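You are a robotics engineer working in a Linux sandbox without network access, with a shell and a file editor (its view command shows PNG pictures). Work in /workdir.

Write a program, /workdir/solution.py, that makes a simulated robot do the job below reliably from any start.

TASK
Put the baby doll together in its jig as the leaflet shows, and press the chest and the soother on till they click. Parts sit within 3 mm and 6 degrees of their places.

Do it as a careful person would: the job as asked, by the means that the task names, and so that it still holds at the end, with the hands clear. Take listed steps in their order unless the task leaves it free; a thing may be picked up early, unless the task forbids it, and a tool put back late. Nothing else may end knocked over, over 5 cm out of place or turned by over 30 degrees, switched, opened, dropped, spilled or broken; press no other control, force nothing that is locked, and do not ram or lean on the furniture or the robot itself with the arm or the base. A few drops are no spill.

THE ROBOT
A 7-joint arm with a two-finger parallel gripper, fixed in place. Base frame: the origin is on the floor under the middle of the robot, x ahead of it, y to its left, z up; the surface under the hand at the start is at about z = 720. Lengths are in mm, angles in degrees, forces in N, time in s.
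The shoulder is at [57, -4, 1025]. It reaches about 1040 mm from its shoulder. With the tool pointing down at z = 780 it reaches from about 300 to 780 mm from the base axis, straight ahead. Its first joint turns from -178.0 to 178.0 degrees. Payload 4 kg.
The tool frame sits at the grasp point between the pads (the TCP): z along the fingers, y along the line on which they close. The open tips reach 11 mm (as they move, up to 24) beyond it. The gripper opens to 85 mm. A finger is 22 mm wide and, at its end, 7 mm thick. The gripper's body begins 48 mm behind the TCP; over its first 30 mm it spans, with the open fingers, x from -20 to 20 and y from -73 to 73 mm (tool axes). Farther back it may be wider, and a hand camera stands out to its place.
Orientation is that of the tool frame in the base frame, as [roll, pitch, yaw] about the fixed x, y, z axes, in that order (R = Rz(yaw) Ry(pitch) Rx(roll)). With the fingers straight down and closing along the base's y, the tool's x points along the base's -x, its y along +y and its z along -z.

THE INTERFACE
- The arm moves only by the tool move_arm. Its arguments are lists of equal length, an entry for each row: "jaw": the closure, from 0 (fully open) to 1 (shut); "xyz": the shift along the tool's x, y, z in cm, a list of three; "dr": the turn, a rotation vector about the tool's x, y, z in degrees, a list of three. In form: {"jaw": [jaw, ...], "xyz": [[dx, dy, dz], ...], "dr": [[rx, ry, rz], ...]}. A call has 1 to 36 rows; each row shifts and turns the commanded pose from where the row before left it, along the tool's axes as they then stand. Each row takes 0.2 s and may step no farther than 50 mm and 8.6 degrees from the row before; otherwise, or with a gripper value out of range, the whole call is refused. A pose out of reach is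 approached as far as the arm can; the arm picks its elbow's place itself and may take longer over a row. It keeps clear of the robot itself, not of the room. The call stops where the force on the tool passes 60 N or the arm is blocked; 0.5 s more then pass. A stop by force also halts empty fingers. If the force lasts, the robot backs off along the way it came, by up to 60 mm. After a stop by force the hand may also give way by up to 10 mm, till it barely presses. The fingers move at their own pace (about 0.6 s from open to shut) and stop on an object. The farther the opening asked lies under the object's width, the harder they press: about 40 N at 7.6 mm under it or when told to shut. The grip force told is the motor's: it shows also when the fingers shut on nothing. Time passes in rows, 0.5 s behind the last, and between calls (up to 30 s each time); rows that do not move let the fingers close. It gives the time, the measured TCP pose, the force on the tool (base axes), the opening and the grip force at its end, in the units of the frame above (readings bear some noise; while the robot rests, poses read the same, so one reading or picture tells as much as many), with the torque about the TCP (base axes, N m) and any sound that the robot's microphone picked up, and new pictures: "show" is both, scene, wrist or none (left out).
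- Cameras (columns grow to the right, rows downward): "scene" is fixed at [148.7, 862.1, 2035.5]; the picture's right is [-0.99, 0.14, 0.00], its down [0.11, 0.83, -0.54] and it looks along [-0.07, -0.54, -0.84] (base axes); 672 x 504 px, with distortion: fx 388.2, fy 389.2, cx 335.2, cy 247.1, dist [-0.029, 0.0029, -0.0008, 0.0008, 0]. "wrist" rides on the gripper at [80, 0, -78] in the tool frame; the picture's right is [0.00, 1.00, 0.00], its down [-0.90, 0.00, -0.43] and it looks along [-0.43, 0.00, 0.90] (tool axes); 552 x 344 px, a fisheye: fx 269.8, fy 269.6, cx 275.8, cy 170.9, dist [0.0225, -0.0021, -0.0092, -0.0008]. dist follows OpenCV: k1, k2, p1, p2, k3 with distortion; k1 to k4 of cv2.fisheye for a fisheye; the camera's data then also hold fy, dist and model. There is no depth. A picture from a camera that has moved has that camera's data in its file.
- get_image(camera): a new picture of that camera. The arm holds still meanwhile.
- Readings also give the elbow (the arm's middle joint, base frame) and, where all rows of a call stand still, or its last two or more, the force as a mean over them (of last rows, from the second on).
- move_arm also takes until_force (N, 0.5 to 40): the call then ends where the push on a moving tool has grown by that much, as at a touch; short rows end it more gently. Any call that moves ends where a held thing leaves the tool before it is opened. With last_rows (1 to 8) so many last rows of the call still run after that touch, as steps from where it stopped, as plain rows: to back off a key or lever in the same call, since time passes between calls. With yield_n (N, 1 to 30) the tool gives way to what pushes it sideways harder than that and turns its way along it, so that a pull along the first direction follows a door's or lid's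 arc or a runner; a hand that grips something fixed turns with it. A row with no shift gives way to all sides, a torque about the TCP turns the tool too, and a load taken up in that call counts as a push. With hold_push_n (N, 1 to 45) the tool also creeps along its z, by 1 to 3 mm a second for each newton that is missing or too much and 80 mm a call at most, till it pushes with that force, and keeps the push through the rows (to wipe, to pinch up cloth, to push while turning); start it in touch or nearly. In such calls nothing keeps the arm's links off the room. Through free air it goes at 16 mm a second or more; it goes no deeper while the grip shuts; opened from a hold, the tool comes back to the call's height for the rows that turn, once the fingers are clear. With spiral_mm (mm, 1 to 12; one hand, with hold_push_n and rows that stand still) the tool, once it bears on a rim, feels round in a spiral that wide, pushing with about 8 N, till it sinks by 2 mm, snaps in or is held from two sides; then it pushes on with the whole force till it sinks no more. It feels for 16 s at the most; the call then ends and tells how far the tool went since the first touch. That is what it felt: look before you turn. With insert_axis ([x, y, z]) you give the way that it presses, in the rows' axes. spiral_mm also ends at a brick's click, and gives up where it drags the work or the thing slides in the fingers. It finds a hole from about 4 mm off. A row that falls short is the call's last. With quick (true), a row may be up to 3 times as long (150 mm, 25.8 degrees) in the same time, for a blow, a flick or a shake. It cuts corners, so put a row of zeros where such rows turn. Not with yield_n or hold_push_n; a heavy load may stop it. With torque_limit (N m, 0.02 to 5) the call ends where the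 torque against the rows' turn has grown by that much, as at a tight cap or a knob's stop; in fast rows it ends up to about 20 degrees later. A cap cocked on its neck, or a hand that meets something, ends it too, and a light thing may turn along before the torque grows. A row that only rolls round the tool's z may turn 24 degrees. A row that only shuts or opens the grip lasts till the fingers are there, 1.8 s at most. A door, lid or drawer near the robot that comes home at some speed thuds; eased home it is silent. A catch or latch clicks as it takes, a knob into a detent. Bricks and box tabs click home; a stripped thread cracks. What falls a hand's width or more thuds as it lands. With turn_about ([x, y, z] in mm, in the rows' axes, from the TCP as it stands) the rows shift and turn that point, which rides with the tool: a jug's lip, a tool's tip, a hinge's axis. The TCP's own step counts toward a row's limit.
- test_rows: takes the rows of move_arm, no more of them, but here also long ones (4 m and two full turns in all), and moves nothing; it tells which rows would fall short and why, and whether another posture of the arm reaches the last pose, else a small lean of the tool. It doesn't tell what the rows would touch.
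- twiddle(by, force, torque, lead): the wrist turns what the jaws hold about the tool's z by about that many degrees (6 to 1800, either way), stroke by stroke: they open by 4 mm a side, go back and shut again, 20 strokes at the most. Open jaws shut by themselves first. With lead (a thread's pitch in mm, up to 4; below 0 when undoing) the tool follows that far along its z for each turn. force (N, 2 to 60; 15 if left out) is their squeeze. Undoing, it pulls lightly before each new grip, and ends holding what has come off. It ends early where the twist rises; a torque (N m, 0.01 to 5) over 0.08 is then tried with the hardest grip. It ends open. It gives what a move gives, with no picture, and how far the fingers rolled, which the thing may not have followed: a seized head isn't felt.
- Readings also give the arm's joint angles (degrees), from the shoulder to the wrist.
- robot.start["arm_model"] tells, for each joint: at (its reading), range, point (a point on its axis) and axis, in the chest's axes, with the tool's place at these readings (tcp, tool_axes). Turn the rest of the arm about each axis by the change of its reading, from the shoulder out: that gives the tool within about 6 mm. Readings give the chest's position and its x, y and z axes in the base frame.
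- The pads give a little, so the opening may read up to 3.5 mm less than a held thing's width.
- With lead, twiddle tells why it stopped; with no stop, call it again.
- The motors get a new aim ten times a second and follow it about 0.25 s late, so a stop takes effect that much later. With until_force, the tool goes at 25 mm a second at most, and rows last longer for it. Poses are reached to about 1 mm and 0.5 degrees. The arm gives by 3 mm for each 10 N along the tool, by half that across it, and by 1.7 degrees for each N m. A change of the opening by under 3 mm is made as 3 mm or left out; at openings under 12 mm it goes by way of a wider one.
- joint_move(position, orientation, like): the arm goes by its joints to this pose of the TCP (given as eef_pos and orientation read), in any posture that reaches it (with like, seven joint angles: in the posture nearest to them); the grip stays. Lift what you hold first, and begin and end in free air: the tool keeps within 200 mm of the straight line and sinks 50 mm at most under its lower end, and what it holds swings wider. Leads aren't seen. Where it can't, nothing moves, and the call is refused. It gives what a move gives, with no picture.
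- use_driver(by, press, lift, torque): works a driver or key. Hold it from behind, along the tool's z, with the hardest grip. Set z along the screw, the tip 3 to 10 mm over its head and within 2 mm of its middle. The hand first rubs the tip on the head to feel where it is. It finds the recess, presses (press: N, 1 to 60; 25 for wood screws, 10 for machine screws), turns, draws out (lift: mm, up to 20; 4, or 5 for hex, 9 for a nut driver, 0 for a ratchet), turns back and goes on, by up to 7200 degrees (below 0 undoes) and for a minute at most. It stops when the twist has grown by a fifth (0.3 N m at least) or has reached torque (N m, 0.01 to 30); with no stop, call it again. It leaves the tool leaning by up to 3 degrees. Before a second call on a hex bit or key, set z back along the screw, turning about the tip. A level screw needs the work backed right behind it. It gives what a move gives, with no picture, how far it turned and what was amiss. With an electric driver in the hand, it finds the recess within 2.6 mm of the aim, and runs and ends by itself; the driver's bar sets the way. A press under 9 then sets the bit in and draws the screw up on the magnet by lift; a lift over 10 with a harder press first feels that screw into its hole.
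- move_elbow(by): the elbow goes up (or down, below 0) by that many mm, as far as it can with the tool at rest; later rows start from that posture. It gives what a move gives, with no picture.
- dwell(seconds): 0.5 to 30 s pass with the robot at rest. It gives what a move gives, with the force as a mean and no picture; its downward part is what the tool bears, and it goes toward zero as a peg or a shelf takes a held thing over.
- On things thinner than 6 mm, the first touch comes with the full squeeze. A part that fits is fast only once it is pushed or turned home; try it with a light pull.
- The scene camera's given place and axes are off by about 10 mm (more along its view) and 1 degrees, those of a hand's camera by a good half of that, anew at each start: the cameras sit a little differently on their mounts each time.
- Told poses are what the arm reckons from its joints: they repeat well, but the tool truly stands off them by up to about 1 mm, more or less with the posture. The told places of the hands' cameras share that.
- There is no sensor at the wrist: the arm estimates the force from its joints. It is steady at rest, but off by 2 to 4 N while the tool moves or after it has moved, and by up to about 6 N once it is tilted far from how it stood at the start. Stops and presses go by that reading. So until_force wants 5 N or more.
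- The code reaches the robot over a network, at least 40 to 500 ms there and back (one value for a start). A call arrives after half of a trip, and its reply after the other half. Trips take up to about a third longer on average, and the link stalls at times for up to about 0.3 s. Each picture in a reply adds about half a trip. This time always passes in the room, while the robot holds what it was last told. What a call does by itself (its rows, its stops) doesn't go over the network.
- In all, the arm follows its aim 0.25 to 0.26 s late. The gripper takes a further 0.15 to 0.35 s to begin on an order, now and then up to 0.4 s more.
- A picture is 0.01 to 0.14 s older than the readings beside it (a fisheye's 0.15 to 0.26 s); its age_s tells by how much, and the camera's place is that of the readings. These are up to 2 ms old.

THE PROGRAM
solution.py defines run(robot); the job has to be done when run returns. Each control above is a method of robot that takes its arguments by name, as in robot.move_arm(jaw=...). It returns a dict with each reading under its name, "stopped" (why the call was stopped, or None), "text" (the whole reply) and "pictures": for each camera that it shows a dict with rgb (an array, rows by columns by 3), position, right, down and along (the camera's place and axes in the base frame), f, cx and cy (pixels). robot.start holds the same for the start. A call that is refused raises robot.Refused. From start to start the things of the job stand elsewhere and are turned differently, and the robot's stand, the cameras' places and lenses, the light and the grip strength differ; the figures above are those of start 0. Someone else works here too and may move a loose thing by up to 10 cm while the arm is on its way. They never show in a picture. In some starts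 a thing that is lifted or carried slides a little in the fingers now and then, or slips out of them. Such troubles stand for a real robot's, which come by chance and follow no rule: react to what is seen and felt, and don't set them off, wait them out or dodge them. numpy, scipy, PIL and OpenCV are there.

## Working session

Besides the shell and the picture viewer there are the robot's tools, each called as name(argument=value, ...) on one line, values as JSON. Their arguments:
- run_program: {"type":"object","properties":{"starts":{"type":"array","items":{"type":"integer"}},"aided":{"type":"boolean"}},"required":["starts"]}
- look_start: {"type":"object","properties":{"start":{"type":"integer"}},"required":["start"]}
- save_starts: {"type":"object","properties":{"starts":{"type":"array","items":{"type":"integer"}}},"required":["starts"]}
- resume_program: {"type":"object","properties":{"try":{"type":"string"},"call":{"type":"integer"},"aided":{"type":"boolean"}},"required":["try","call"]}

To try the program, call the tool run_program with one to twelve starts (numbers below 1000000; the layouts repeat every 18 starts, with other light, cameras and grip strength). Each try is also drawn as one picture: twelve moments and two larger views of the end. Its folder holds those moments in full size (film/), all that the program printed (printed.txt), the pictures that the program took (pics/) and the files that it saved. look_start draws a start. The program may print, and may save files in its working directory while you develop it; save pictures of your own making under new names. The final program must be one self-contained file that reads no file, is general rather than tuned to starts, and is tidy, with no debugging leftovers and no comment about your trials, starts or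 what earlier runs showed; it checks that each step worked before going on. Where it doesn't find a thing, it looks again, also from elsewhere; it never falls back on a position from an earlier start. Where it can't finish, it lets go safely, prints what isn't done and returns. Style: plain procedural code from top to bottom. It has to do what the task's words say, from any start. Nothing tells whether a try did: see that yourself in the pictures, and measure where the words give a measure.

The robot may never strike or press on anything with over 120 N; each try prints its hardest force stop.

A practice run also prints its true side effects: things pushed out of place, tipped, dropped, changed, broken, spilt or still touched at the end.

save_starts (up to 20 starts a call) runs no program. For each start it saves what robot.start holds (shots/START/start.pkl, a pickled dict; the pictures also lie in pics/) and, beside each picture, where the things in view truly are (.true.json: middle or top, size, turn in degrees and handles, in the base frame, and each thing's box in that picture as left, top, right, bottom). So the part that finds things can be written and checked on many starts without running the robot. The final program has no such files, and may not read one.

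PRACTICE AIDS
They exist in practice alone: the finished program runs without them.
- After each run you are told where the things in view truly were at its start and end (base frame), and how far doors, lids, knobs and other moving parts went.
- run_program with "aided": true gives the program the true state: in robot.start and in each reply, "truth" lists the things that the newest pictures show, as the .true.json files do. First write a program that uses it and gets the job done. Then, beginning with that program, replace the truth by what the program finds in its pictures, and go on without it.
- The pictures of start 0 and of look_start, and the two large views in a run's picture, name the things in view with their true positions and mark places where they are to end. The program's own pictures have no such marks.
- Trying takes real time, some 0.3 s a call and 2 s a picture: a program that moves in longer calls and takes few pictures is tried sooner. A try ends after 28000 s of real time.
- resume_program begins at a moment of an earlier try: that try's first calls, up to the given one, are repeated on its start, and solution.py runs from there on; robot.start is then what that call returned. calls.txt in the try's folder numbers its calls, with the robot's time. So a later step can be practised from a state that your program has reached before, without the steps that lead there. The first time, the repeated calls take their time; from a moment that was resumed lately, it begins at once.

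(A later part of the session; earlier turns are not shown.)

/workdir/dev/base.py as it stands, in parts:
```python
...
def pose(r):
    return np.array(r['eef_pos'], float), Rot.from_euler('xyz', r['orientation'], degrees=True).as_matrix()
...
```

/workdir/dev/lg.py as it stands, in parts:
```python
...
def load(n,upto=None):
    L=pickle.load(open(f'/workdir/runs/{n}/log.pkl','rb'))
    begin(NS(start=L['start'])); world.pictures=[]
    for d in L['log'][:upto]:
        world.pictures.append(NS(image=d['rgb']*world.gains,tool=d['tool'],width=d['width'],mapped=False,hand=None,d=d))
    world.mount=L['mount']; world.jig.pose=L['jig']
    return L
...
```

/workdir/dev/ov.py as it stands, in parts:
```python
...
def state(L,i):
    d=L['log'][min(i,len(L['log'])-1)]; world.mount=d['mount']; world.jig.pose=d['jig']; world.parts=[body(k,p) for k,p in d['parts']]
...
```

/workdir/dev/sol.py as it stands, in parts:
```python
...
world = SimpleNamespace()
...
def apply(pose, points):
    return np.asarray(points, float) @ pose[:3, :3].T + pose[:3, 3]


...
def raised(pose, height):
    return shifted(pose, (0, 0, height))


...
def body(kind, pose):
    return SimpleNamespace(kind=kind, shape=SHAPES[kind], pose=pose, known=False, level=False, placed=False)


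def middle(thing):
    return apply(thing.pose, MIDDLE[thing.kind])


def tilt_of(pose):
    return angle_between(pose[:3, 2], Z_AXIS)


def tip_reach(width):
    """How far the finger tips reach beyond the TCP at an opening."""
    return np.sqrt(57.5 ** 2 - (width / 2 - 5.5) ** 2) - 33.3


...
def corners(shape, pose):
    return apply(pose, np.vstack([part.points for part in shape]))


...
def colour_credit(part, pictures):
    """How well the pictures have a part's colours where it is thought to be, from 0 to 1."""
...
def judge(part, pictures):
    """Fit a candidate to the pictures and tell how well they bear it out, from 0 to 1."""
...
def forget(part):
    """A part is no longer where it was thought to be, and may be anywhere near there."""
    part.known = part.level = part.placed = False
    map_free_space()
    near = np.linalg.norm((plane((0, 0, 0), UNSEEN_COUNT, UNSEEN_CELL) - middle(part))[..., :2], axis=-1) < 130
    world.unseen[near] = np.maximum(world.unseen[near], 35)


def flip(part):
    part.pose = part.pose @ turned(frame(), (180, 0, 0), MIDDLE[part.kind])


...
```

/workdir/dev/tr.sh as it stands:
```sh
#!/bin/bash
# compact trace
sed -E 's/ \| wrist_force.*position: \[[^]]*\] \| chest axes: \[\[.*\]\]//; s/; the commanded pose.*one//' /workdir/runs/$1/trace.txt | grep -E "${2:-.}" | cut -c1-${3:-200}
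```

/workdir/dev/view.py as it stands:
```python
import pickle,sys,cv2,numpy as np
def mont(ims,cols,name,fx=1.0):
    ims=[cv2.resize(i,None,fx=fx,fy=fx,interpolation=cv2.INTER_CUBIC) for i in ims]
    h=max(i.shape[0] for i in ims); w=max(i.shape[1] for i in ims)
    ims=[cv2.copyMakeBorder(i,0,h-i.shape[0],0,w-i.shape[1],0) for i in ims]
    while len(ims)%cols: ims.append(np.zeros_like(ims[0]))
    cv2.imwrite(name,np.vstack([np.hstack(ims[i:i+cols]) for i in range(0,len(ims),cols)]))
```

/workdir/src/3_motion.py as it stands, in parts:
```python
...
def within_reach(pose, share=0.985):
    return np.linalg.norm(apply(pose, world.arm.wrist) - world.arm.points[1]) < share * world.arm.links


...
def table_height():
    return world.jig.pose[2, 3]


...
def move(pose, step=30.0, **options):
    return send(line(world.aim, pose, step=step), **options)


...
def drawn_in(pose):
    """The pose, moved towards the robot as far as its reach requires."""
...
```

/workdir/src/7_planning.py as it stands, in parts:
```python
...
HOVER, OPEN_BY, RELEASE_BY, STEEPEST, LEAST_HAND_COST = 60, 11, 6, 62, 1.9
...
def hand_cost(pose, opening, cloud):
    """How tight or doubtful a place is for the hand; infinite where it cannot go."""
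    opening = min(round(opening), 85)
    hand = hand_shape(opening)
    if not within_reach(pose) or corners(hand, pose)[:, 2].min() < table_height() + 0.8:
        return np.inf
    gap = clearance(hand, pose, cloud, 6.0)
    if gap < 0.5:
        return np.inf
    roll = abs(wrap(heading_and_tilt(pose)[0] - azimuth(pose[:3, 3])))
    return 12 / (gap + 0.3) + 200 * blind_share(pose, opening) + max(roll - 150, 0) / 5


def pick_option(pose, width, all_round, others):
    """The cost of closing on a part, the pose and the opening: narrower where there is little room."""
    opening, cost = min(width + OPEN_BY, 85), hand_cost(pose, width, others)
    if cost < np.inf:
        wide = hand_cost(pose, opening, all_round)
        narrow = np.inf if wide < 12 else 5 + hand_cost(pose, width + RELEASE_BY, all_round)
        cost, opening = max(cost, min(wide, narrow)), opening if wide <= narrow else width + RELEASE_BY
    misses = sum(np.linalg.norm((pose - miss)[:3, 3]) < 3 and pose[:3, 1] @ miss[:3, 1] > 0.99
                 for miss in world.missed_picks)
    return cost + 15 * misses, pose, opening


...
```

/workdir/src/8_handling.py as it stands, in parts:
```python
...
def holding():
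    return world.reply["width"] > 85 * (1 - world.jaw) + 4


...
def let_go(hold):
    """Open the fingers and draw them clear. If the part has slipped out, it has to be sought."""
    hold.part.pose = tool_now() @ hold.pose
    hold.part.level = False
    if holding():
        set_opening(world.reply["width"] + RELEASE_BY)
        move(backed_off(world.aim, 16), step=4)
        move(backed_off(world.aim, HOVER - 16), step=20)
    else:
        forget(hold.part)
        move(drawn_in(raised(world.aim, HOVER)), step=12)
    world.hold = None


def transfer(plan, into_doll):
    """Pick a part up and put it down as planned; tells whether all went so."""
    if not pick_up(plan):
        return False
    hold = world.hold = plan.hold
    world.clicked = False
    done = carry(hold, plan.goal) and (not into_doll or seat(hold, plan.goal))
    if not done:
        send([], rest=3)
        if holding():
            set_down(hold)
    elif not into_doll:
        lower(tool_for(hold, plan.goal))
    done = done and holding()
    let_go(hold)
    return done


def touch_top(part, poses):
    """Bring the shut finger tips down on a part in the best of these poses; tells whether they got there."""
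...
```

```bash
cd /workdir; dev/tr.sh 018_start21 . 190 | awk '/DROP soother/{f=1} f' | grep -v "  fit" | head -70; echo ======; dev/tr.sh 018_start25 . 190 | awk '/DROP soother/{f=1} f' | grep -v "  fit" | head -70
```

```text
[2046 p303] DROP soother [731.0, -90.0, 767.0]
[2052 p303] FORGET soother let_go
[2065 p306] SEARCH 130 True True 3s soother True t96 ERR [0.0, -2.2, -1.8] yaw  truetilt 98
[2065 p306] EXAM soother True  at [731.0, -102.0, 725.0] tilt 95
[2077 p308] REVIEWED soother
[2094 p311] SEARCH 130 True True 3s soother True t101 ERR [-0.3, -1.5, -0.5] yaw  truetilt 98
[2094 p311] EXAM soother True  at [731.0, -101.0, 726.0] tilt 101
[2094 p311] PLAN soother doll 2.5s cost 55 pick [731.0, -114.0, 747.0] h-90 t17 grip [23.0, -0.0, 16.4] place [658.0, 75.0, 795.0] h91 t84 parttilt 0
[2116 p312]   send pick_up STOP stopped in row 12: the force on the tool changed by as much  [] at [732.0, -117.0, 758.0] F [-1.8, -0.6, 0.2] w 23.2
[2118 p312] PICK soother False w 23.2 f 0.1
[2135 p315] SEARCH 130 True True 3s soother True t102 ERR [-0.2, -1.3, -0.4] yaw  truetilt 98
[2135 p315] EXAM soother True  at [731.0, -101.0, 727.0] tilt 103
[2146 p317] REVIEWED soother
[2160 p320] SEARCH 130 True True 3s soother True t102 ERR [-0.3, -1.5, -0.5] yaw  truetilt 98
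[2160 p320] EXAM soother True  at [731.0, -101.0, 727.0] tilt 102
[2160 p320] PLAN soother doll 2.3s cost 58 pick [731.0, -118.0, 747.0] h-90 t6 grip [23.1, -0.0, 20.6] place [637.0, 110.0, 798.0] h-29 t96 parttilt 0
[2180 p321]   send pick_up STOP stopped in row 13: the force on the tool changed by as much  [] at [731.0, -119.0, 757.0] F [-0.2, 0.0, -1.9] w 23.2
[2182 p321] PICK soother False w 23.2 f 0.1
[2199 p324] SEARCH 130 True True 3s soother True t101 ERR [-0.4, -1.5, -0.4] yaw  truetilt 98
[2199 p324] EXAM soother True  at [731.0, -102.0, 727.0] tilt 102
[2210 p326] REVIEWED soother
[2224 p329] SEARCH 130 True True 3s soother True t101 ERR [-0.4, -1.5, -0.3] yaw  truetilt 98
[2224 p329] EXAM soother True  at [731.0, -102.0, 727.0] tilt 101
[2224 p329] PLAN soother doll 2.2s cost 64 pick [731.0, -114.0, 747.0] h-91 t17 grip [23.0, -0.0, 16.4] place [652.0, 76.0, 794.0] h77 t84 parttilt 0
[2246 p330]   send pick_up STOP stopped in row 13: the force on the tool changed by as much  [] at [731.0, -117.0, 758.0] F [-1.1, 0.8, -0.1] w 23.2
[2248 p330] PICK soother False w 23.2 f 0.0
[2265 p333] SEARCH 130 True True 3s soother True t102 ERR [-0.2, -1.4, -0.6] yaw  truetilt 98
[2265 p333] EXAM soother True  at [731.0, -101.0, 726.0] tilt 102
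[2276 p335] REVIEWED soother
[2290 p338] SEARCH 130 True True 3s soother True t100 ERR [-0.4, -1.4, -0.3] yaw  truetilt 98
[2290 p338] EXAM soother True  at [731.0, -101.0, 727.0] tilt 101
[2290 p338] PLAN soother doll 2.3s cost 72 pick [731.0, -118.0, 746.0] h-89 t5 grip [22.6, -0.0, 20.7] place [635.0, 104.0, 798.0] h-14 t96 parttilt 0
[2310 p339]   send pick_up STOP stopped in row 13: the force on the tool changed by as much  [] at [731.0, -120.0, 757.0] F [-0.6, -0.7, -2.2] w 23.2
[2312 p339] PICK soother False w 23.2 f 0.0
[2328 p342] SEARCH 130 True True 3s soother True t99 ERR [-0.2, -1.5, -0.8] yaw  truetilt 98
[2328 p342] EXAM soother True  at [731.0, -101.0, 726.0] tilt 100
[2339 p344] REVIEWED soother
[2354 p347] SEARCH 130 True True 3s soother True t102 ERR [-0.4, -1.4, -0.6] yaw  truetilt 98
[2354 p347] EXAM soother True  at [731.0, -101.0, 726.0] tilt 102
[2354 p347] PLAN soother doll 2.4s cost 88 pick [731.0, -118.0, 746.0] h-90 t6 grip [23.1, -0.0, 20.6] place [637.0, 110.0, 799.0] h-29 t96 parttilt 0
[2374 p348]   send pick_up STOP stopped in row 13: the force on the tool changed by as much  [] at [731.0, -119.0, 757.0] F [-1.5, -1.5, -2.0] w 23.2
[2376 p348] PICK soother False w 23.2 f 0.1
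[2393 p351] SEARCH 130 True True 3s soother True t101 ERR [-0.4, -1.5, -0.7] yaw  truetilt 98
[2393 p351] EXAM soother True  at [731.0, -101.0, 726.0] tilt 102
[2404 p353] REVIEWED soother
[2419 p356] SEARCH 130 True True 3s soother True t102 ERR [-0.2, -1.5, -0.7] yaw  truetilt 98
[2419 p356] EXAM soother True  at [731.0, -102.0, 726.0] tilt 102
[2419 p356] PLAN soother doll 1.9s None
[2419 p356] PLAN soother aside 1.1s cost 75 pick [731.0, -109.0, 748.0] h-91 t18 grip [23.0, -0.0, 11.4] place [623.0, -180.0, 743.0] h-30 t60 parttilt 24
[2442 p357]   send pick_up STOP stopped in row 13: the force on the tool changed by as much  [] at [731.0, -112.0, 758.0] F [-3.0, 0.1, -1.8] w 22.9
[2443 p357] PICK soother False w 22.9 f 0.0
[2460 p360] SEARCH 130 True True 3s soother True t101 ERR [-0.2, -1.4, -0.7] yaw  truetilt 98
[2460 p360] EXAM soother True  at [731.0, -101.0, 726.0] tilt 102
[2471 p362] REVIEWED soother
[2486 p365] SEARCH 130 True True 3s soother True t100 ERR [-0.4, -1.5, -0.8] yaw  truetilt 98
[2486 p365] EXAM soother True  at [731.0, -102.0, 726.0] tilt 101
[2486 p365] PLAN soother doll 2.3s None
[2486 p365] PLAN soother aside 1.7s cost 77 pick [731.0, -111.0, 747.0] h91 t17 grip [22.8, 0.0, 13.4] place [562.0, -147.0, 746.0] h120 t48 parttilt 36
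[2504 p366]   send pick_up STOP stopped in row 12: the force on the tool changed by as much  [] at [732.0, -114.0, 758.0] F [-1.5, 0.1, -0.7] w 22.9
[2506 p366] PICK soother False w 22.9 f 0.0
[2519 p369] SEARCH 130 True True 4s soother True t100 ERR [-0.3, -1.5, -0.9] yaw  truetilt 98
[2519 p369] EXAM soother True  at [731.0, -101.0, 726.0] tilt 101
[2530 p371] REVIEWED soother
[2545 p374] SEARCH 130 True True 4s soother True t102 ERR [-0.3, -1.5, -0.7] yaw  truetilt 98
[2545 p374] EXAM soother True  at [731.0, -101.0, 726.0] tilt 102
[2545 p374] PLAN soother doll 2.5s cost 103 pick [731.0, -119.0, 746.0] h-90 t6 grip [23.1, -0.0, 20.6] place [637.0, 110.0, 799.0] h-29 t96 parttilt 0
[2566 p375]   send pick_up STOP stopped in row 13: the force on the tool changed by as much  [] at [731.0, -120.0, 757.0] F [-2.0, 0.3, -0.3] w 22.9
[2568 p375] PICK soother False w 22.9 f 0.0
[2585 p378] SEARCH 130 True True 3s soother True t100 ERR [-0.3, -1.5, -0.3] yaw  truetilt 98
[2585 p378] EXAM soother True  at [731.0, -101.0, 727.0] tilt 100
======
[1985 p325] DROP soother [596.0, -118.0, 768.0]
[1990 p325] FORGET soother let_go
[2001 p328] SEARCH 130 True True 3s soother True t2 ERR [0.9, -0.3, 2.2] yaw  truetilt 180
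[2001 p328] EXAM soother True level at [571.0, -121.0, 728.0] tilt 0
[2010 p330] REVIEWED soother
[2018 p332] EXAM soother True level at [571.0, -121.0, 728.0] tilt 0
[2018 p332] PLAN soother doll 3.5s cost 6 pick [571.0, -121.0, 752.0] h90 t0 grip [0.0, 0.0, 32.7] place [659.0, 99.0, 810.0] h90 t0 parttilt 0
[2033 p333] PICK soother True w 14.0 f 26.1
[2044 p334]   lower [0.93, -0.08, 3.19] F [-0.3, 0.9, 0.7] w 14.0
[2050 p334]   lower [1.0, -0.12, 3.09] F [-0.6, 0.2, 0.2] w 14.0
[2056 p334]   lower [1.35, -0.45, 2.99] F [-0.8, 1.7, 0.8] w 14.0
[2062 p334]   lower [1.34, -0.6, 3.19] F [-1.2, 0.4, 0.9] w 14.0
[2063 p334] INSERT soother False [-0.54, -0.09, 6.19] ray [-0.02, -0.58, -0.82]
[2070 p335]   lower [0.94, -0.69, 2.77] F [-0.3, 1.3, 0.7] w 14.0
[2084 p335] PUSH False [660.0, 96.9, 806.5] [-1.1, -0.8, 2.7]
[2091 p335]   lower [0.62, -1.16, -5.03] F [-0.8, -0.7, 1.6] w 13.7
[2112 p335] PUSH False [659.2, 97.5, 804.7] [0.6, 2.5, 1.4]
[2119 p335]   lower [0.51, -2.12, -6.03] F [0.4, 1.4, 0.8] w 13.7
[2141 p335] PUSH False [659.5, 95.8, 804.2] [-0.9, 1.5, 5.6]
[2148 p335]   lower [1.02, -2.22, -5.74] F [-0.7, 0.9, 3.6] w 13.7
[2171 p335] PUSH False [660.0, 96.4, 804.2] [-1.6, 2.1, 6.2]
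[2172 p335] INSERT soother False [2.37, -1.14, -6.16] ray [-0.02, -0.53, -0.85]
[2183 p335]   lower [0.86, -2.26, -8.37] F [-0.5, 0.3, -0.5] w 13.7
[2183 p335] SETDOWN soother
[2193 p337] REVIEWED soother
[2202 p339] EXAM soother True level at [599.0, 228.0, 728.0] tilt 0
[2202 p339] PLAN soother doll 3.1s cost 6 pick [599.0, 228.0, 752.0] h90 t0 grip [0.0, 0.0, 32.7] place [660.0, 98.0, 810.0] h88 t0 parttilt 0
[2216 p340] PICK soother True w 14.0 f 26.3
[2226 p341]   lower [0.54, 0.23, 5.03] F [-0.8, -0.2, -0.5] w 13.7
[2231 p341]   lower [0.37, -0.67, 5.14] F [-0.5, 0.0, 0.1] w 13.7
[2237 p341]   lower [0.61, -0.06, 4.93] F [0.5, 0.1, -0.7] w 13.7
[2242 p341]   lower [0.86, 0.19, 5.04] F [-0.2, 0.0, 1.7] w 13.7
[2243 p341] INSERT soother False [-0.99, 0.03, 7.63] ray [-0.05, -0.57, -0.82]
[2250 p342]   lower [0.78, -0.85, 3.72] F [-1.5, 0.0, 0.6] w 13.7
[2255 p342]   lower [0.69, -0.58, 3.61] F [-1.4, 0.0, 0.7] w 13.7
[2261 p342]   lower [0.66, -0.97, 3.71] F [-0.8, -0.1, 1.0] w 13.7
[2267 p342]   lower [0.5, -1.18, 3.61] F [-0.4, 0.2, 0.1] w 13.7
[2268 p342] INSERT soother False [-0.12, 0.07, 6.71] ray [-0.04, -0.57, -0.82]
[2279 p342]   lower [-0.33, -0.78, -1.17] F [-1.5, 1.9, 0.6] w 13.7
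[2279 p342] SETDOWN soother
[2289 p344] REVIEWED soother
[2297 p346] EXAM soother True level at [600.0, 229.0, 728.0] tilt 0
[2297 p346] PLAN soother doll 3.4s cost 6 pick [600.0, 229.0, 752.0] h90 t0 grip [0.0, 0.0, 32.7] place [660.0, 98.0, 810.0] h88 t0 parttilt 0
[2315 p347] PICK soother False w 22.6 f 0.0
[2326 p350] SEARCH 130 True True 3s soother True t180 ERR [0.4, 0.0, 0.5] yaw  truetilt 180
[2326 p350] EXAM soother True  at [600.0, 229.0, 728.0] tilt 179
[2337 p352] REVIEWED soother
[2349 p355] SEARCH 130 True True 3s soother True t179 ERR [0.5, 0.0, 0.2] yaw  truetilt 180
[2349 p355] EXAM soother True  at [601.0, 229.0, 728.0] tilt 179
[2349 p355] PLAN soother doll 3.8s None
[2349 p355] PLAN soother aside 1.1s cost 144 pick [601.0, 242.0, 749.0] h90 t25 grip [-12.5, -0.0, -12.7] place [600.0, 214.0, 746.0] h90 t48 parttilt 108
[2370 p356] PICK soother True w 13.7 f 26.2
[2379 p356]   lower [-0.12, -0.17, 1.38] F [-3.1, 1.2, 0.9] w 13.7
[2397 p359] SEARCH 130 True True 3s soother True t98 ERR [0.8, 0.6, -0.7] yaw  truetilt 98
[2397 p359] EXAM soother True  at [598.0, 230.0, 726.0] tilt 99
[2397 p359] PLAN soother doll 3.6s cost 37 pick [599.0, 242.0, 747.0] h86 t15 grip [23.0, -0.0, 16.4] place [660.0, 75.0, 794.0] h88 t84 parttilt 0
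[2416 p360] PICK soother True w 12.9 f 24.9
[2426 p361]   lower [0.41, -0.08, 8.36] F [-3.2, 1.4, 2.1] w 12.9
[2431 p361]   lower [0.67, -0.61, 8.36] F [-3.7, 4.4, 3.8] w 12.9
[2435 p361]   lower [0.56, -0.35, 8.46] F [-3.7, 2.3, 2.0] w 12.9
[2439 p361]   lower [0.28, -0.69, 7.97] F [-3.9, 2.9, 1.8] w 12.9
[2440 p361] INSERT soother False [-0.74, -1.05, 10.87] ray [-0.01, 0.72, -0.7]
[2446 p362]   lower [0.41, -0.43, 8.11] F [-3.2, 2.3, 1.1] w 12.9
[2450 p362]   lower [0.16, -0.61, 8.11] F [-3.8, 3.4, 2.0] w 12.9
[2455 p362]   lower [0.05, -0.68, 7.81] F [-2.6, 1.8, 0.8] w 12.9
[2460 p362]   lower [0.26, -1.02, 7.51] F [-3.1, 3.2, 1.2] w 12.9
[2461 p362] INSERT soother False [-0.39, -1.27, 10.55] ray [-0.0, 0.72, -0.69]
[2472 p362]   lower [0.01, -1.02, -0.84] F [-2.4, 2.5, 2.0] w 12.9
[2472 p362] SETDOWN soother
[2484 p364] REVIEWED soother
```

View /workdir/runs/018_start21/film.png

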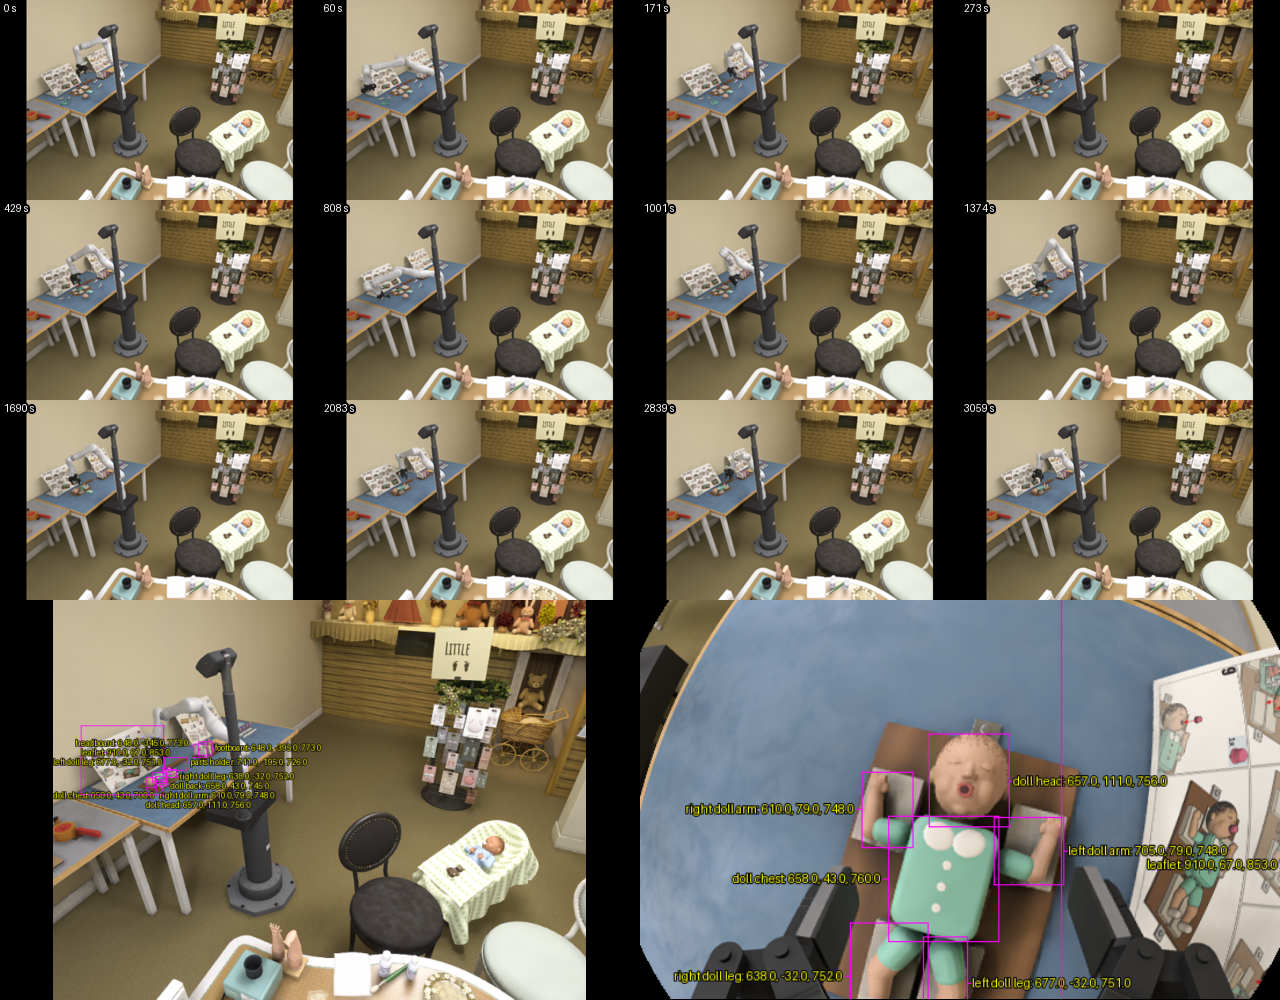

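```bash
cd /workdir; ls runs/018_start21/pics | wc -l; ls runs/018_start21/pics | sed -n 615,632p; cat dev/lg.py; cat dev/ov.py | head -40
```

```text
890
566_wrist.json
566_wrist.png
568_wrist.json
568_wrist.png
570_wrist.json
570_wrist.png
572_wrist.json
572_wrist.png
574_wrist.json
574_wrist.png
576_wrist.json
576_wrist.png
578_wrist.json
578_wrist.png
580_wrist.json
580_wrist.png
582_wrist.json
582_wrist.png
import pickle,numpy as np,cv2,glob
from types import SimpleNamespace as NS
import sol
from sol import *
from view import mont
def load(n,upto=None):
    L=pickle.load(open(f'/workdir/runs/{n}/log.pkl','rb'))
    begin(NS(start=L['start'])); world.pictures=[]
    for d in L['log'][:upto]:
        world.pictures.append(NS(image=d['rgb']*world.gains,tool=d['tool'],width=d['width'],mapped=False,hand=None,d=d))
    world.mount=L['mount']; world.jig.pose=L['jig']
    return L
def bgr(p): return np.clip(p.image,0,255).astype(np.uint8)[:,:,::-1].copy()
if __name__=='__main__':
    import sys
    L=load(sys.argv[1]); a,b=(int(sys.argv[2]),int(sys.argv[3])) if len(sys.argv)>2 else (0,12)
    ims=[]
    for i,p in list(enumerate(world.pictures))[a:b]:
        im=bgr(p); cv2.putText(im,str(i),(40,30),0,0.8,(0,255,255),2); ims.append(im)
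        print(i,p.tool[:3,3].round(),np.round(heading_and_tilt(p.tool)[0]),heading_and_tilt(p.tool)[1].round(),np.round(p.d['q']).astype(int),p.d['t'])
    mont(ims,3,'/workdir/v.png',1.0)
from lg import *
import sys
def overlay(p,things,others,centre=None,half=70,fx=4,span=2.5):
    c=project(p,centre) if centre is not None else np.array([276,172]); u0,v0=int(c[0]-half),int(c[1]-half)
    im=cv2.copyMakeBorder(bgr(p),400,400,400,400,0)[v0+400:v0+400+2*half,u0+400:u0+400+2*half]
    im=cv2.resize(im,None,fx=fx,fy=fx,interpolation=cv2.INTER_CUBIC)
    for t in things:
        pts,n,col=outline(t,p,others,2.0); g=find_edges(p,pts,n,col,span); uv=project(p,pts)
        for (u,v),e in zip(uv,g):
            cv2.circle(im,(int((u-u0+0.5)*fx),int((v-v0+0.5)*fx)),1,(0,255,255) if abs(e)<0.7 else (0,0,255) if np.isfinite(e) else (255,0,255),-1)
    return im
def state(L,i):
    d=L['log'][min(i,len(L['log'])-1)]; world.mount=d['mount']; world.jig.pose=d['jig']; world.parts=[body(k,p) for k,p in d['parts']]
if __name__=='__main__':
    L=load(sys.argv[1]); ims=[]
    half=int(sys.argv[2])
    for a in sys.argv[3:]:
        i,j=(map(int,a.split(':')) if ':' in a else (int(a),int(a)+1)); state(L,j); p=world.pictures[i]
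        near=[t for t in world.parts if np.linalg.norm(middle(t)-p.tool[:3,3])<170]
        t=min(world.parts,key=lambda t:np.linalg.norm(project(p,middle(t))-(276,200)))
        ims.append(overlay(p,near,everything(),middle(t),half,max(1,280//half)))
    mont(ims,3,'/workdir/v.png')
```

```bash
cd /workdir/dev; python3 lg.py 018_start21 309 315
```

```text
309 [ 717. -126.  813.] 75.0 [-0. -0.  0.] [-14  62  -7  47   7  71  82] 2084.3
310 [ 718. -172.  780.] 75.0 [ 37. -10.   0.] [-36  78 -25  34 -12  80 106] 2088.4
311 [ 699. -145.  803.] 135.0 [ 0. -0.  0.] [-19  62 -17  52  16  68 140] 2093.9
312 [ 730. -132.  805.] -90.0 [17. -0.  0.] [-16  71  11  31 -27  86 -66] 2111.5
313 [ 718. -125.  814.] 75.0 [-0. -0.  0.] [-14  62  -8  47   7  71  82] 2125.3
314 [ 718. -172.  781.] 75.0 [ 37. -10.   0.] [-36  78 -26  34 -12  80 106] 2129.4
```

View /workdir/v.png

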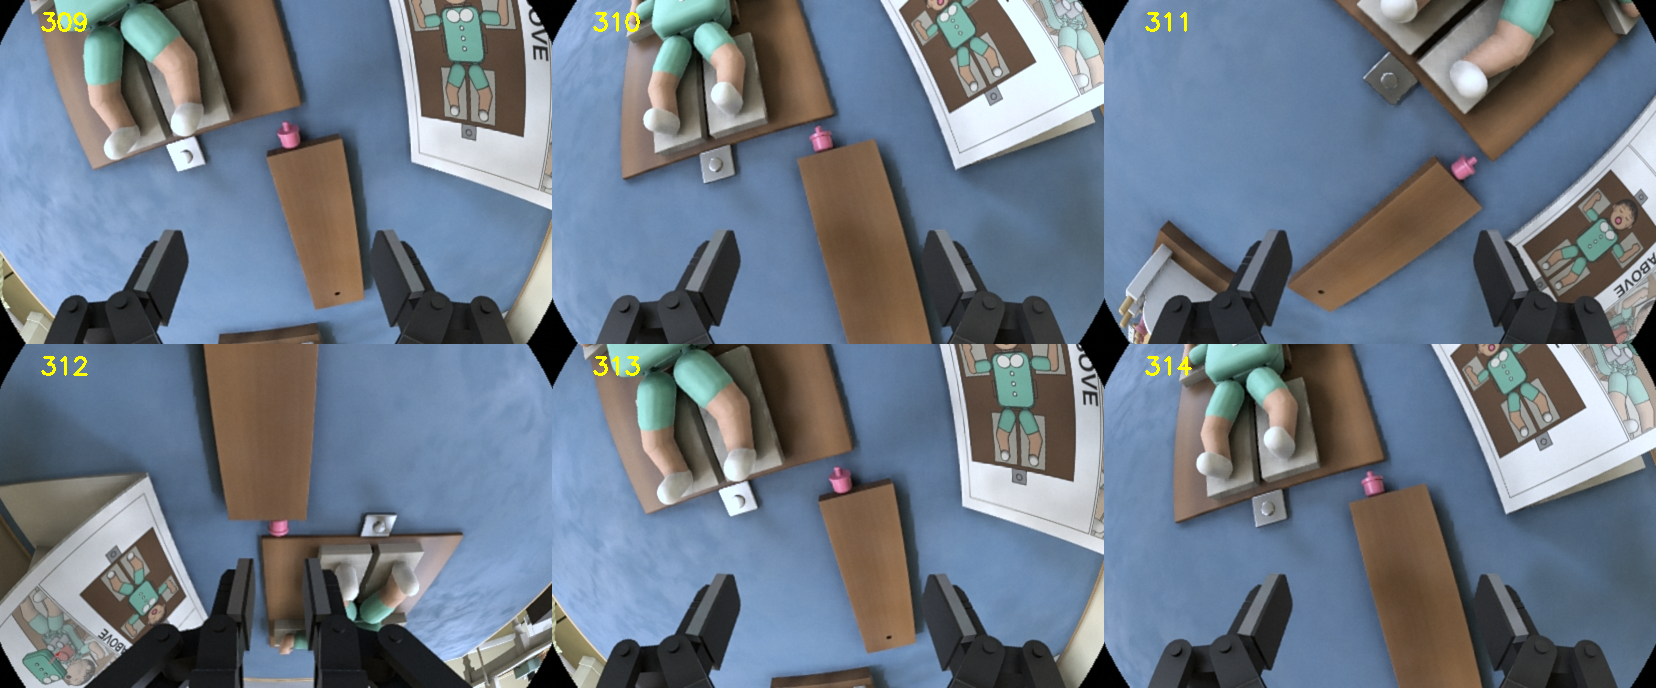

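```bash
cd /workdir; dev/tr.sh 018_start25 . 170 | awk '/\[2484 p364\]/{f=1} f' | grep -E "PLAN|INSERT|EXAM|PUSH|see_in|DONE|send" | head -70; echo; for s in 15 23; do dev/tr.sh 018_start$s . 170 | awk '/DROP soother/{f=1} f' | grep -E "PLAN|INSERT|EXAM|PUSH|see_in|DONE|send|lower"; echo; done
```

```text
[2497 p367] EXAM soother True  at [612.0, 235.0, 726.0] tilt 98
[2497 p367] PLAN soother doll 2.0s cost 36 pick [617.0, 245.0, 747.0] h64 t14 grip [22.5, -0.0, 16.4] place [660.0, 76.0, 794.0] h89 t84 parttilt 0
[2522 p369]   fit see_in_hand soother 1 sc 0.63 mv [0.1, 0.0, 0.1] [-0.0, -0.0, -0.0] ERR [0.8, -0.3, 0.3] yaw  truetilt 1
[2522 p369]   fit see_in_hand soother 1 sc 0.70 mv [0.1, 0.9, -0.6] [0.2, -0.0, -0.0] ERR [0.8, 0.6, -0.5] yaw  truetilt 1
[2542 p369] INSERT soother False [-1.0, 0.24, 9.4] ray [-0.01, 0.71, -0.7]
[2544 p370]   fit see_in_hand soother 1 sc 0.68 mv [0.1, 0.0, 0.1] [-0.0, -0.0, -0.0] ERR [0.9, -0.4, 0.3] yaw  truetilt 1
[2544 p370]   fit see_in_hand soother 1 sc 0.72 mv [0.1, 0.8, -0.5] [0.6, -0.0, 0.0] ERR [0.9, 0.3, -0.4] yaw  truetilt 1
[2565 p370] INSERT soother False [-0.71, -0.1, 8.37] ray [-0.0, 0.71, -0.7]
[2601 p375] EXAM soother True  at [612.0, 235.0, 726.0] tilt 98
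[2601 p375] PLAN soother doll 1.8s cost 37 pick [618.0, 245.0, 747.0] h58 t14 grip [22.5, -0.0, 16.4] place [654.0, 77.0, 794.0] h73 t84 parttilt 0
[2626 p377]   fit see_in_hand soother 1 sc 0.67 mv [-0.0, 0.1, 0.5] [-0.0, 0.0, -0.0] ERR [0.4, -0.3, -0.1] yaw  truetilt 1
[2626 p377]   fit see_in_hand soother 1 sc 0.66 mv [0.3, 0.9, -0.3] [0.9, -0.3, -0.0] ERR [0.7, 0.6, -0.8] yaw  truetilt 1
[2644 p377] INSERT soother False [-0.55, -2.15, 10.59] ray [0.18, 0.7, -0.7]
[2646 p378]   fit see_in_hand soother 1 sc 0.62 mv [-0.0, 0.1, 0.5] [-0.0, -0.0, -0.0] ERR [0.7, -0.5, -0.7] yaw  truetilt 1
[2646 p378]   fit see_in_hand soother 1 sc 0.62 mv [0.3, 1.0, -0.3] [1.1, -0.3, -0.0] ERR [1.0, 0.4, -1.4] yaw  truetilt 1
[2665 p378] INSERT soother False [-0.21, 0.16, 10.74] ray [0.18, 0.69, -0.7]
[2701 p383] EXAM soother True  at [605.0, 239.0, 726.0] tilt 99
[2701 p383] PLAN soother doll 1.9s cost 38 pick [611.0, 249.0, 747.0] h61 t15 grip [23.0, -0.0, 16.4] place [654.0, 76.0, 794.0] h73 t84 parttilt 0
[2725 p385]   fit see_in_hand soother 1 sc 0.68 mv [0.1, -0.0, 0.1] [-0.0, 0.0, -0.0] ERR [0.8, -0.3, -0.0] yaw  truetilt 2
[2725 p385]   fit see_in_hand soother 1 sc 0.75 mv [0.3, 0.5, -0.4] [0.2, -0.1, -0.0] ERR [1.0, 0.3, -0.5] yaw  truetilt 2
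[2745 p385] INSERT soother False [-0.8, 0.08, 10.15] ray [0.18, 0.69, -0.7]
[2746 p386]   fit see_in_hand soother 1 sc 0.76 mv [0.1, -0.0, 0.2] [-0.0, 0.0, 0.0] ERR [0.8, -0.5, -0.6] yaw  truetilt 2
[2746 p386]   fit see_in_hand soother 1 sc 0.61 mv [0.2, 0.4, -0.2] [-0.1, 0.0, -0.0] ERR [0.9, -0.1, -1.0] yaw  truetilt 2
[2765 p386] INSERT soother False [-0.13, 0.81, 10.58] ray [0.18, 0.69, -0.7]
[2801 p391] EXAM soother True  at [603.0, 241.0, 727.0] tilt 102
[2801 p391] PLAN soother doll 1.6s cost 42 pick [610.0, 253.0, 746.0] h59 t6 grip [22.4, -0.0, 18.7] place [641.0, 88.0, 797.0] h29 t96 parttilt 0
[2826 p393]   fit see_in_hand soother 1 sc 0.92 mv [0.0, -0.1, 0.1] [0.0, -0.0, 0.0] ERR [-0.6, -0.6, 0.6] yaw  truetilt 4
[2826 p393]   fit see_in_hand soother 1 sc 0.92 mv [0.4, 0.2, -0.2] [0.5, -0.8, 0.0] ERR [-0.2, -0.3, 0.4] yaw  truetilt 4
[2832 p393]   send lower STOP stopped in row 16: the arm was blocked (forearm on something [] at [640.0, 89.0, 815.0] F [-0.1, 1.3, 1.4] w 12.5
[2832 p393] INSERT soother False [-0.45, 1.91, 18.71] ray [0.71, 0.42, -0.57]
[2834 p394]   fit see_in_hand soother 1 sc 0.85 mv [0.0, -0.0, 0.0] [-0.0, 0.0, 0.0] ERR [-0.1, -1.4, 0.9] yaw  truetilt 4
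[2834 p394]   fit see_in_hand soother 1 sc 1.00 mv [1.4, 0.8, -0.9] [1.5, -2.8, 0.0] ERR [1.2, -0.6, -0.0] yaw  truetilt 4
[2840 p394]   send lower STOP stopped in row 16: the force on the tool changed by as much  ['heard: snap'] at [641.0, 87.0, 798.0] F [-0.7, 1.6, 2.5] w 12.5
[2840 p394] PUSH True [641.3, 86.8, 798.0] [-1.9, 1.6, 2.1]
[2841 p394] INSERT soother True [0.79, -0.2, -0.71] ray [0.71, 0.41, -0.58]
[2855 p396] EXAM soother True  OFF [0.5, 0.1, -1.0] [0.5, 0.8, -60.0]
[2855 p396] DONE soother

[2511 p354] EXAM soother True level at [534.0, -47.0, 728.0] tilt 0
[2532 p358] EXAM soother True level at [535.0, -47.0, 728.0] tilt 0
[2532 p358] PLAN soother doll 3.6s cost 6 pick [535.0, -47.0, 752.0] h90 t0 grip [0.0, 0.0, 32.7] place [656.0, 99.0, 811.0] h90 t1 parttilt 1
[2560 p360]   fit see_in_hand soother 1 sc 0.67 mv [-0.0, 0.1, -0.0] [-0.0, -0.0, -0.0] ERR [-0.1, -0.3, -0.3] yaw  truetilt 0
[2560 p360]   fit see_in_hand soother 1 sc 0.71 mv [0.0, -0.3, -0.4] [-0.9, 0.0, -0.0] ERR [-0.1, -0.6, -0.7] yaw  truetilt 0
[2566 p360]   send lower STOP stopped in row 16: the force on the tool changed by as much  ['heard: snap'] at [658.0, 100.0, 810.0] F [-0.7, -0.1, -0.9] w 12.3
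[2566 p360]   lower [1.22, -0.28, -1.5] F [-0.7, -0.1, -0.9] w 12.3
[2567 p360] PUSH True [657.6, 99.6, 810.0] [-0.8, 0.0, -0.7]
[2569 p360] INSERT soother True [0.46, -0.22, -0.2] ray [0.02, -0.61, -0.8]
[2581 p362] EXAM soother True  OFF [-0.7, 0.7, -0.2] [1.1, -1.3, 180.0]
[2581 p362] DONE soother

[2139 p338] EXAM soother True  at [467.0, -195.0, 729.0] tilt 177
[2164 p343] EXAM soother True  at [467.0, -195.0, 729.0] tilt 176
[2164 p343] PLAN soother doll 0.2s None
[2164 p343] PLAN soother aside 0.6s cost 143 pick [460.0, -210.0, 747.0] h58 t46 grip [16.9, -0.0, -9.7] place [500.0, -173.0, 746.0] h60 t48 parttilt 84
[2182 p344]   send g STOP stopped in row 2: the held thing left the tool; the commande [] at [459.0, -210.0, 759.0] F [2.3, 0.6, -1.6] w 0.0
[2196 p347] EXAM soother True  at [490.0, -177.0, 726.0] tilt 96
[2221 p352] EXAM soother True  at [490.0, -177.0, 727.0] tilt 102
[2221 p352] PLAN soother doll 3.4s cost 36 pick [481.0, -192.0, 745.0] h58 t54 grip [21.5, 0.0, 21.6] place [658.0, 127.0, 800.0] h-89 t48 parttilt 0
[2249 p354]   fit see_in_hand soother 1 sc 0.23 mv [-0.0, -0.3, -0.3] [0.0, 0.0, 0.0] ERR [-0.2, -0.8, -0.7] yaw  truetilt 4
[2249 p354]   fit see_in_hand soother 1 sc 0.33 mv [-0.0, 0.2, -0.5] [0.7, 0.0, 0.0] ERR [-0.2, -0.3, -0.9] yaw  truetilt 4
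[2261 p354]   lower [0.31, -0.51, -1.62] F [1.1, 0.6, 1.5] w 12.0
[2295 p358] EXAM soother True level at [601.0, 280.0, 728.0] tilt 0
[2295 p358] PLAN soother doll 3.1s cost 6 pick [601.0, 280.0, 753.0] h-90 t0 grip [0.0, 0.0, 32.7] place [658.0, 149.0, 811.0] h-89 t0 parttilt 0
[2321 p360]   fit see_in_hand soother 1 sc 0.92 mv [0.0, -0.3, 0.0] [0.0, -0.0, -0.0] ERR [0.4, -0.6, -0.6] yaw  truetilt 0
[2321 p360]   fit see_in_hand soother 1 sc 1.00 mv [0.0, 0.4, -0.7] [0.3, 0.0, -0.0] ERR [0.4, 0.1, -1.3] yaw  truetilt 0
[2328 p360]   send lower STOP stopped in row 16: the force on the tool changed by as much  ['heard: snap'] at [658.0, 149.0, 810.0] F [-1.0, 0.5, 0.5] w 12.4
[2328 p360]   lower [0.37, -0.44, -0.94] F [-1.0, 0.5, 0.5] w 12.4
[2328 p360] PUSH True [658.2, 148.5, 810.2] [-1.0, 0.6, 0.2]
[2329 p360] INSERT soother True [0.29, -0.03, -0.64] ray [-0.01, 0.66, -0.75]
[2341 p362] EXAM soother True  OFF [0.5, 0.5, -0.7] [0.5, 0.4, -0.1]
[2341 p362] DONE soother
```

```bash
cd /workdir/dev; cat build.sh; cat rec.py; cat > h5.py <<'E'
from ov import *
for run,ks in (("018_start25",(326,327,328)),("018_start25",(348,349,350)),("018_start23",(336,337,338)),("018_start23",(341,342,343)),("018_start15",(352,353,354)),("018_start15",(356,357,358)),("018_start23",(356,357,358))):
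    L=load(run); state(L,ks[-1]+1)
    s=[p for p in world.parts if p.kind=="soother"][0]
    for p in world.parts: p.known=p is not s
    views=[world.pictures[k] for k in ks]
    tr=[t for t in L['log'][ks[-1]]['truth'] if t['name']=='soother'][0]
    out=[]
    for up in (True,False):
        g=body("soother",s.pose.copy())
        if (tilt_of(g.pose)<90)!=up: flip(g)
        j=judge(g,views); j2=judge(g,views)
        out.append((round(j,2),round(j2,2),round(tilt_of(g.pose)),np.round(middle(g)-tr['centre'],1).tolist(), round(colour_credit(g,views),2)))
    print(run,ks,tr['tilt'],out)
E
python3 h5.py
```

```text
#!/bin/bash
# usage: build.sh [extra dev files...]
cd /workdir; cat src/*.py > dev/sol.py; cat src/*.py "$@" > solution.py; python3 -m py_compile solution.py && wc -l solution.py


# ---- dev only: recorder
import pickle as _pk, time as _tm, traceback as _tb
_LOG = []
_keep, _run = keep_picture, run


def keep_picture(reply):
    pic = _keep(reply)
    _LOG.append(dict(rgb=reply["pictures"]["wrist"]["rgb"], tool=pic.tool.copy(), width=pic.width, q=reply["joint angles"], t=reply["time_s"],
                     truth=reply.get("truth"), mount=world.mount.copy(), jig=world.jig.pose.copy(),
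                     parts=[(p.kind, p.pose.copy()) for p in world.parts], by=[f.name for f in _tb.extract_stack()[-6:-1]]))
    pic.index = len(_LOG) - 1
    return pic


def run(robot):
    t0 = _tm.process_time()
    try:
        _run(robot)
    finally:
        print("cpu", round(_tm.process_time() - t0), "sim", world.reply["time_s"], "pics", len(_LOG))
        _pk.dump(dict(log=_LOG, start={k: v for k, v in robot.start.items()}, mount=world.mount, jig=world.jig.pose,
                      parts=[(p.kind, p.pose) for p in world.parts]), open("log.pkl", "wb"))
018_start25 (326, 327, 328) 180 [(np.float64(0.66), np.float64(0.68), 3, [1.0, -0.4, 2.0], np.float64(0.74)), (np.float64(0.67), np.float64(0.67), 178, [1.0, -0.4, 0.4], np.float64(0.76))]
018_start25 (348, 349, 350) 180 [(np.float64(0.53), np.float64(0.52), 7, [0.3, 0.1, -0.2], np.float64(0.68)), (np.float64(0.66), np.float64(0.66), 179, [0.4, 0.0, 0.5], np.float64(0.7))]
018_start23 (336, 337, 338) 180 [(np.float64(0.55), np.float64(0.55), 5, [0.4, -0.2, 0.7], np.float64(0.74)), (np.float64(0.72), np.float64(0.72), 177, [0.4, -0.2, 0.8], np.float64(0.75))]
018_start23 (341, 342, 343) 180 [(np.float64(0.42), np.float64(0.4), 6, [0.1, -0.4, 0.3], np.float64(0.72)), (np.float64(0.67), np.float64(0.67), 175, [0.2, -0.1, 0.6], np.float64(0.75))]
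018_start15 (352, 353, 354) 0 [(np.float64(0.79), np.float64(0.79), 2, [-0.6, 0.3, 0.2], np.float64(0.81)), (np.float64(0.71), np.float64(0.73), 174, [-0.4, 0.2, 0.2], np.float64(0.81))]
018_start15 (356, 357, 358) 0 [(np.float64(0.74), np.float64(0.74), 2, [-0.2, 0.3, 0.7], np.float64(0.86)), (np.float64(0.64), np.float64(0.64), 177, [-0.2, 0.1, 0.7], np.float64(0.85))]
018_start23 (356, 357, 358) 0 [(np.float64(0.74), np.float64(0.74), 1, [-0.3, -0.1, 0.4], np.float64(0.81)), (np.float64(0.63), np.float64(0.65), 177, [-0.4, 0.1, 0.3], np.float64(0.79))]
```

```bash
cd /workdir; python3 - <<'E'
import re
def sub(f,a,b):
    s=open(f).read(); assert s.count(a)==1,(f,a,s.count(a)); open(f,'w').write(s.replace(a,b))
sub('src/7_planning.py','''    if not within_reach(pose) or corners(hand, pose)[:, 2].min() < table_height() + 0.8:
        return np.inf
''','''    if (not within_reach(pose) or tilt_of(pose) < 180 - STEEPEST
            or corners(hand, pose)[:, 2].min() < table_height() + 0.8):
        return np.inf
''')
sub('src/7_planning.py','''    misses = sum(np.linalg.norm((pose - miss)[:3, 3]) < 3 and pose[:3, 1] @ miss[:3, 1] > 0.99
                 for miss in world.missed_picks)
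    return cost + 15 * misses, pose, opening
''','''    tips = (0, 0, tip_reach(width))
    misses = sum(np.exp(-np.sum((apply(pose, tips) - apply(miss, tips)) ** 2) / 30) * (pose[:3, 1] @ miss[:3, 1]) ** 8
                 for miss in world.missed_picks)
    return cost + 25 * misses, pose, opening
''')
sub('src/8_handling.py','''    done = done and holding()
    let_go(hold)
    return done
''','''    done = done and holding()
    let_go(hold)
    if not done:
        forget(hold.part)
    return done
''')
sub('src/8_handling.py','''    """Open the fingers and draw them clear. If the part has slipped out, it has to be sought."""''','''    """Open the fingers, unless the part has slipped out of them, and draw them clear."""''')
sub('src/8_handling.py','''    else:
        forget(hold.part)
        move(drawn_in(raised(world.aim, HOVER)), step=12)
''','''    else:
        move(drawn_in(raised(world.aim, HOVER)), step=12)
''')
E
awk 'length>120{print FILENAME": "FNR": "length}' src/*.py
```

```text
src/5_looking.py: 92: 125
src/6_finding.py: 24: 122
src/6_finding.py: 202: 121
src/7_planning.py: 175: 123
src/7_planning.py: 176: 123
src/7_planning.py: 181: 138
```

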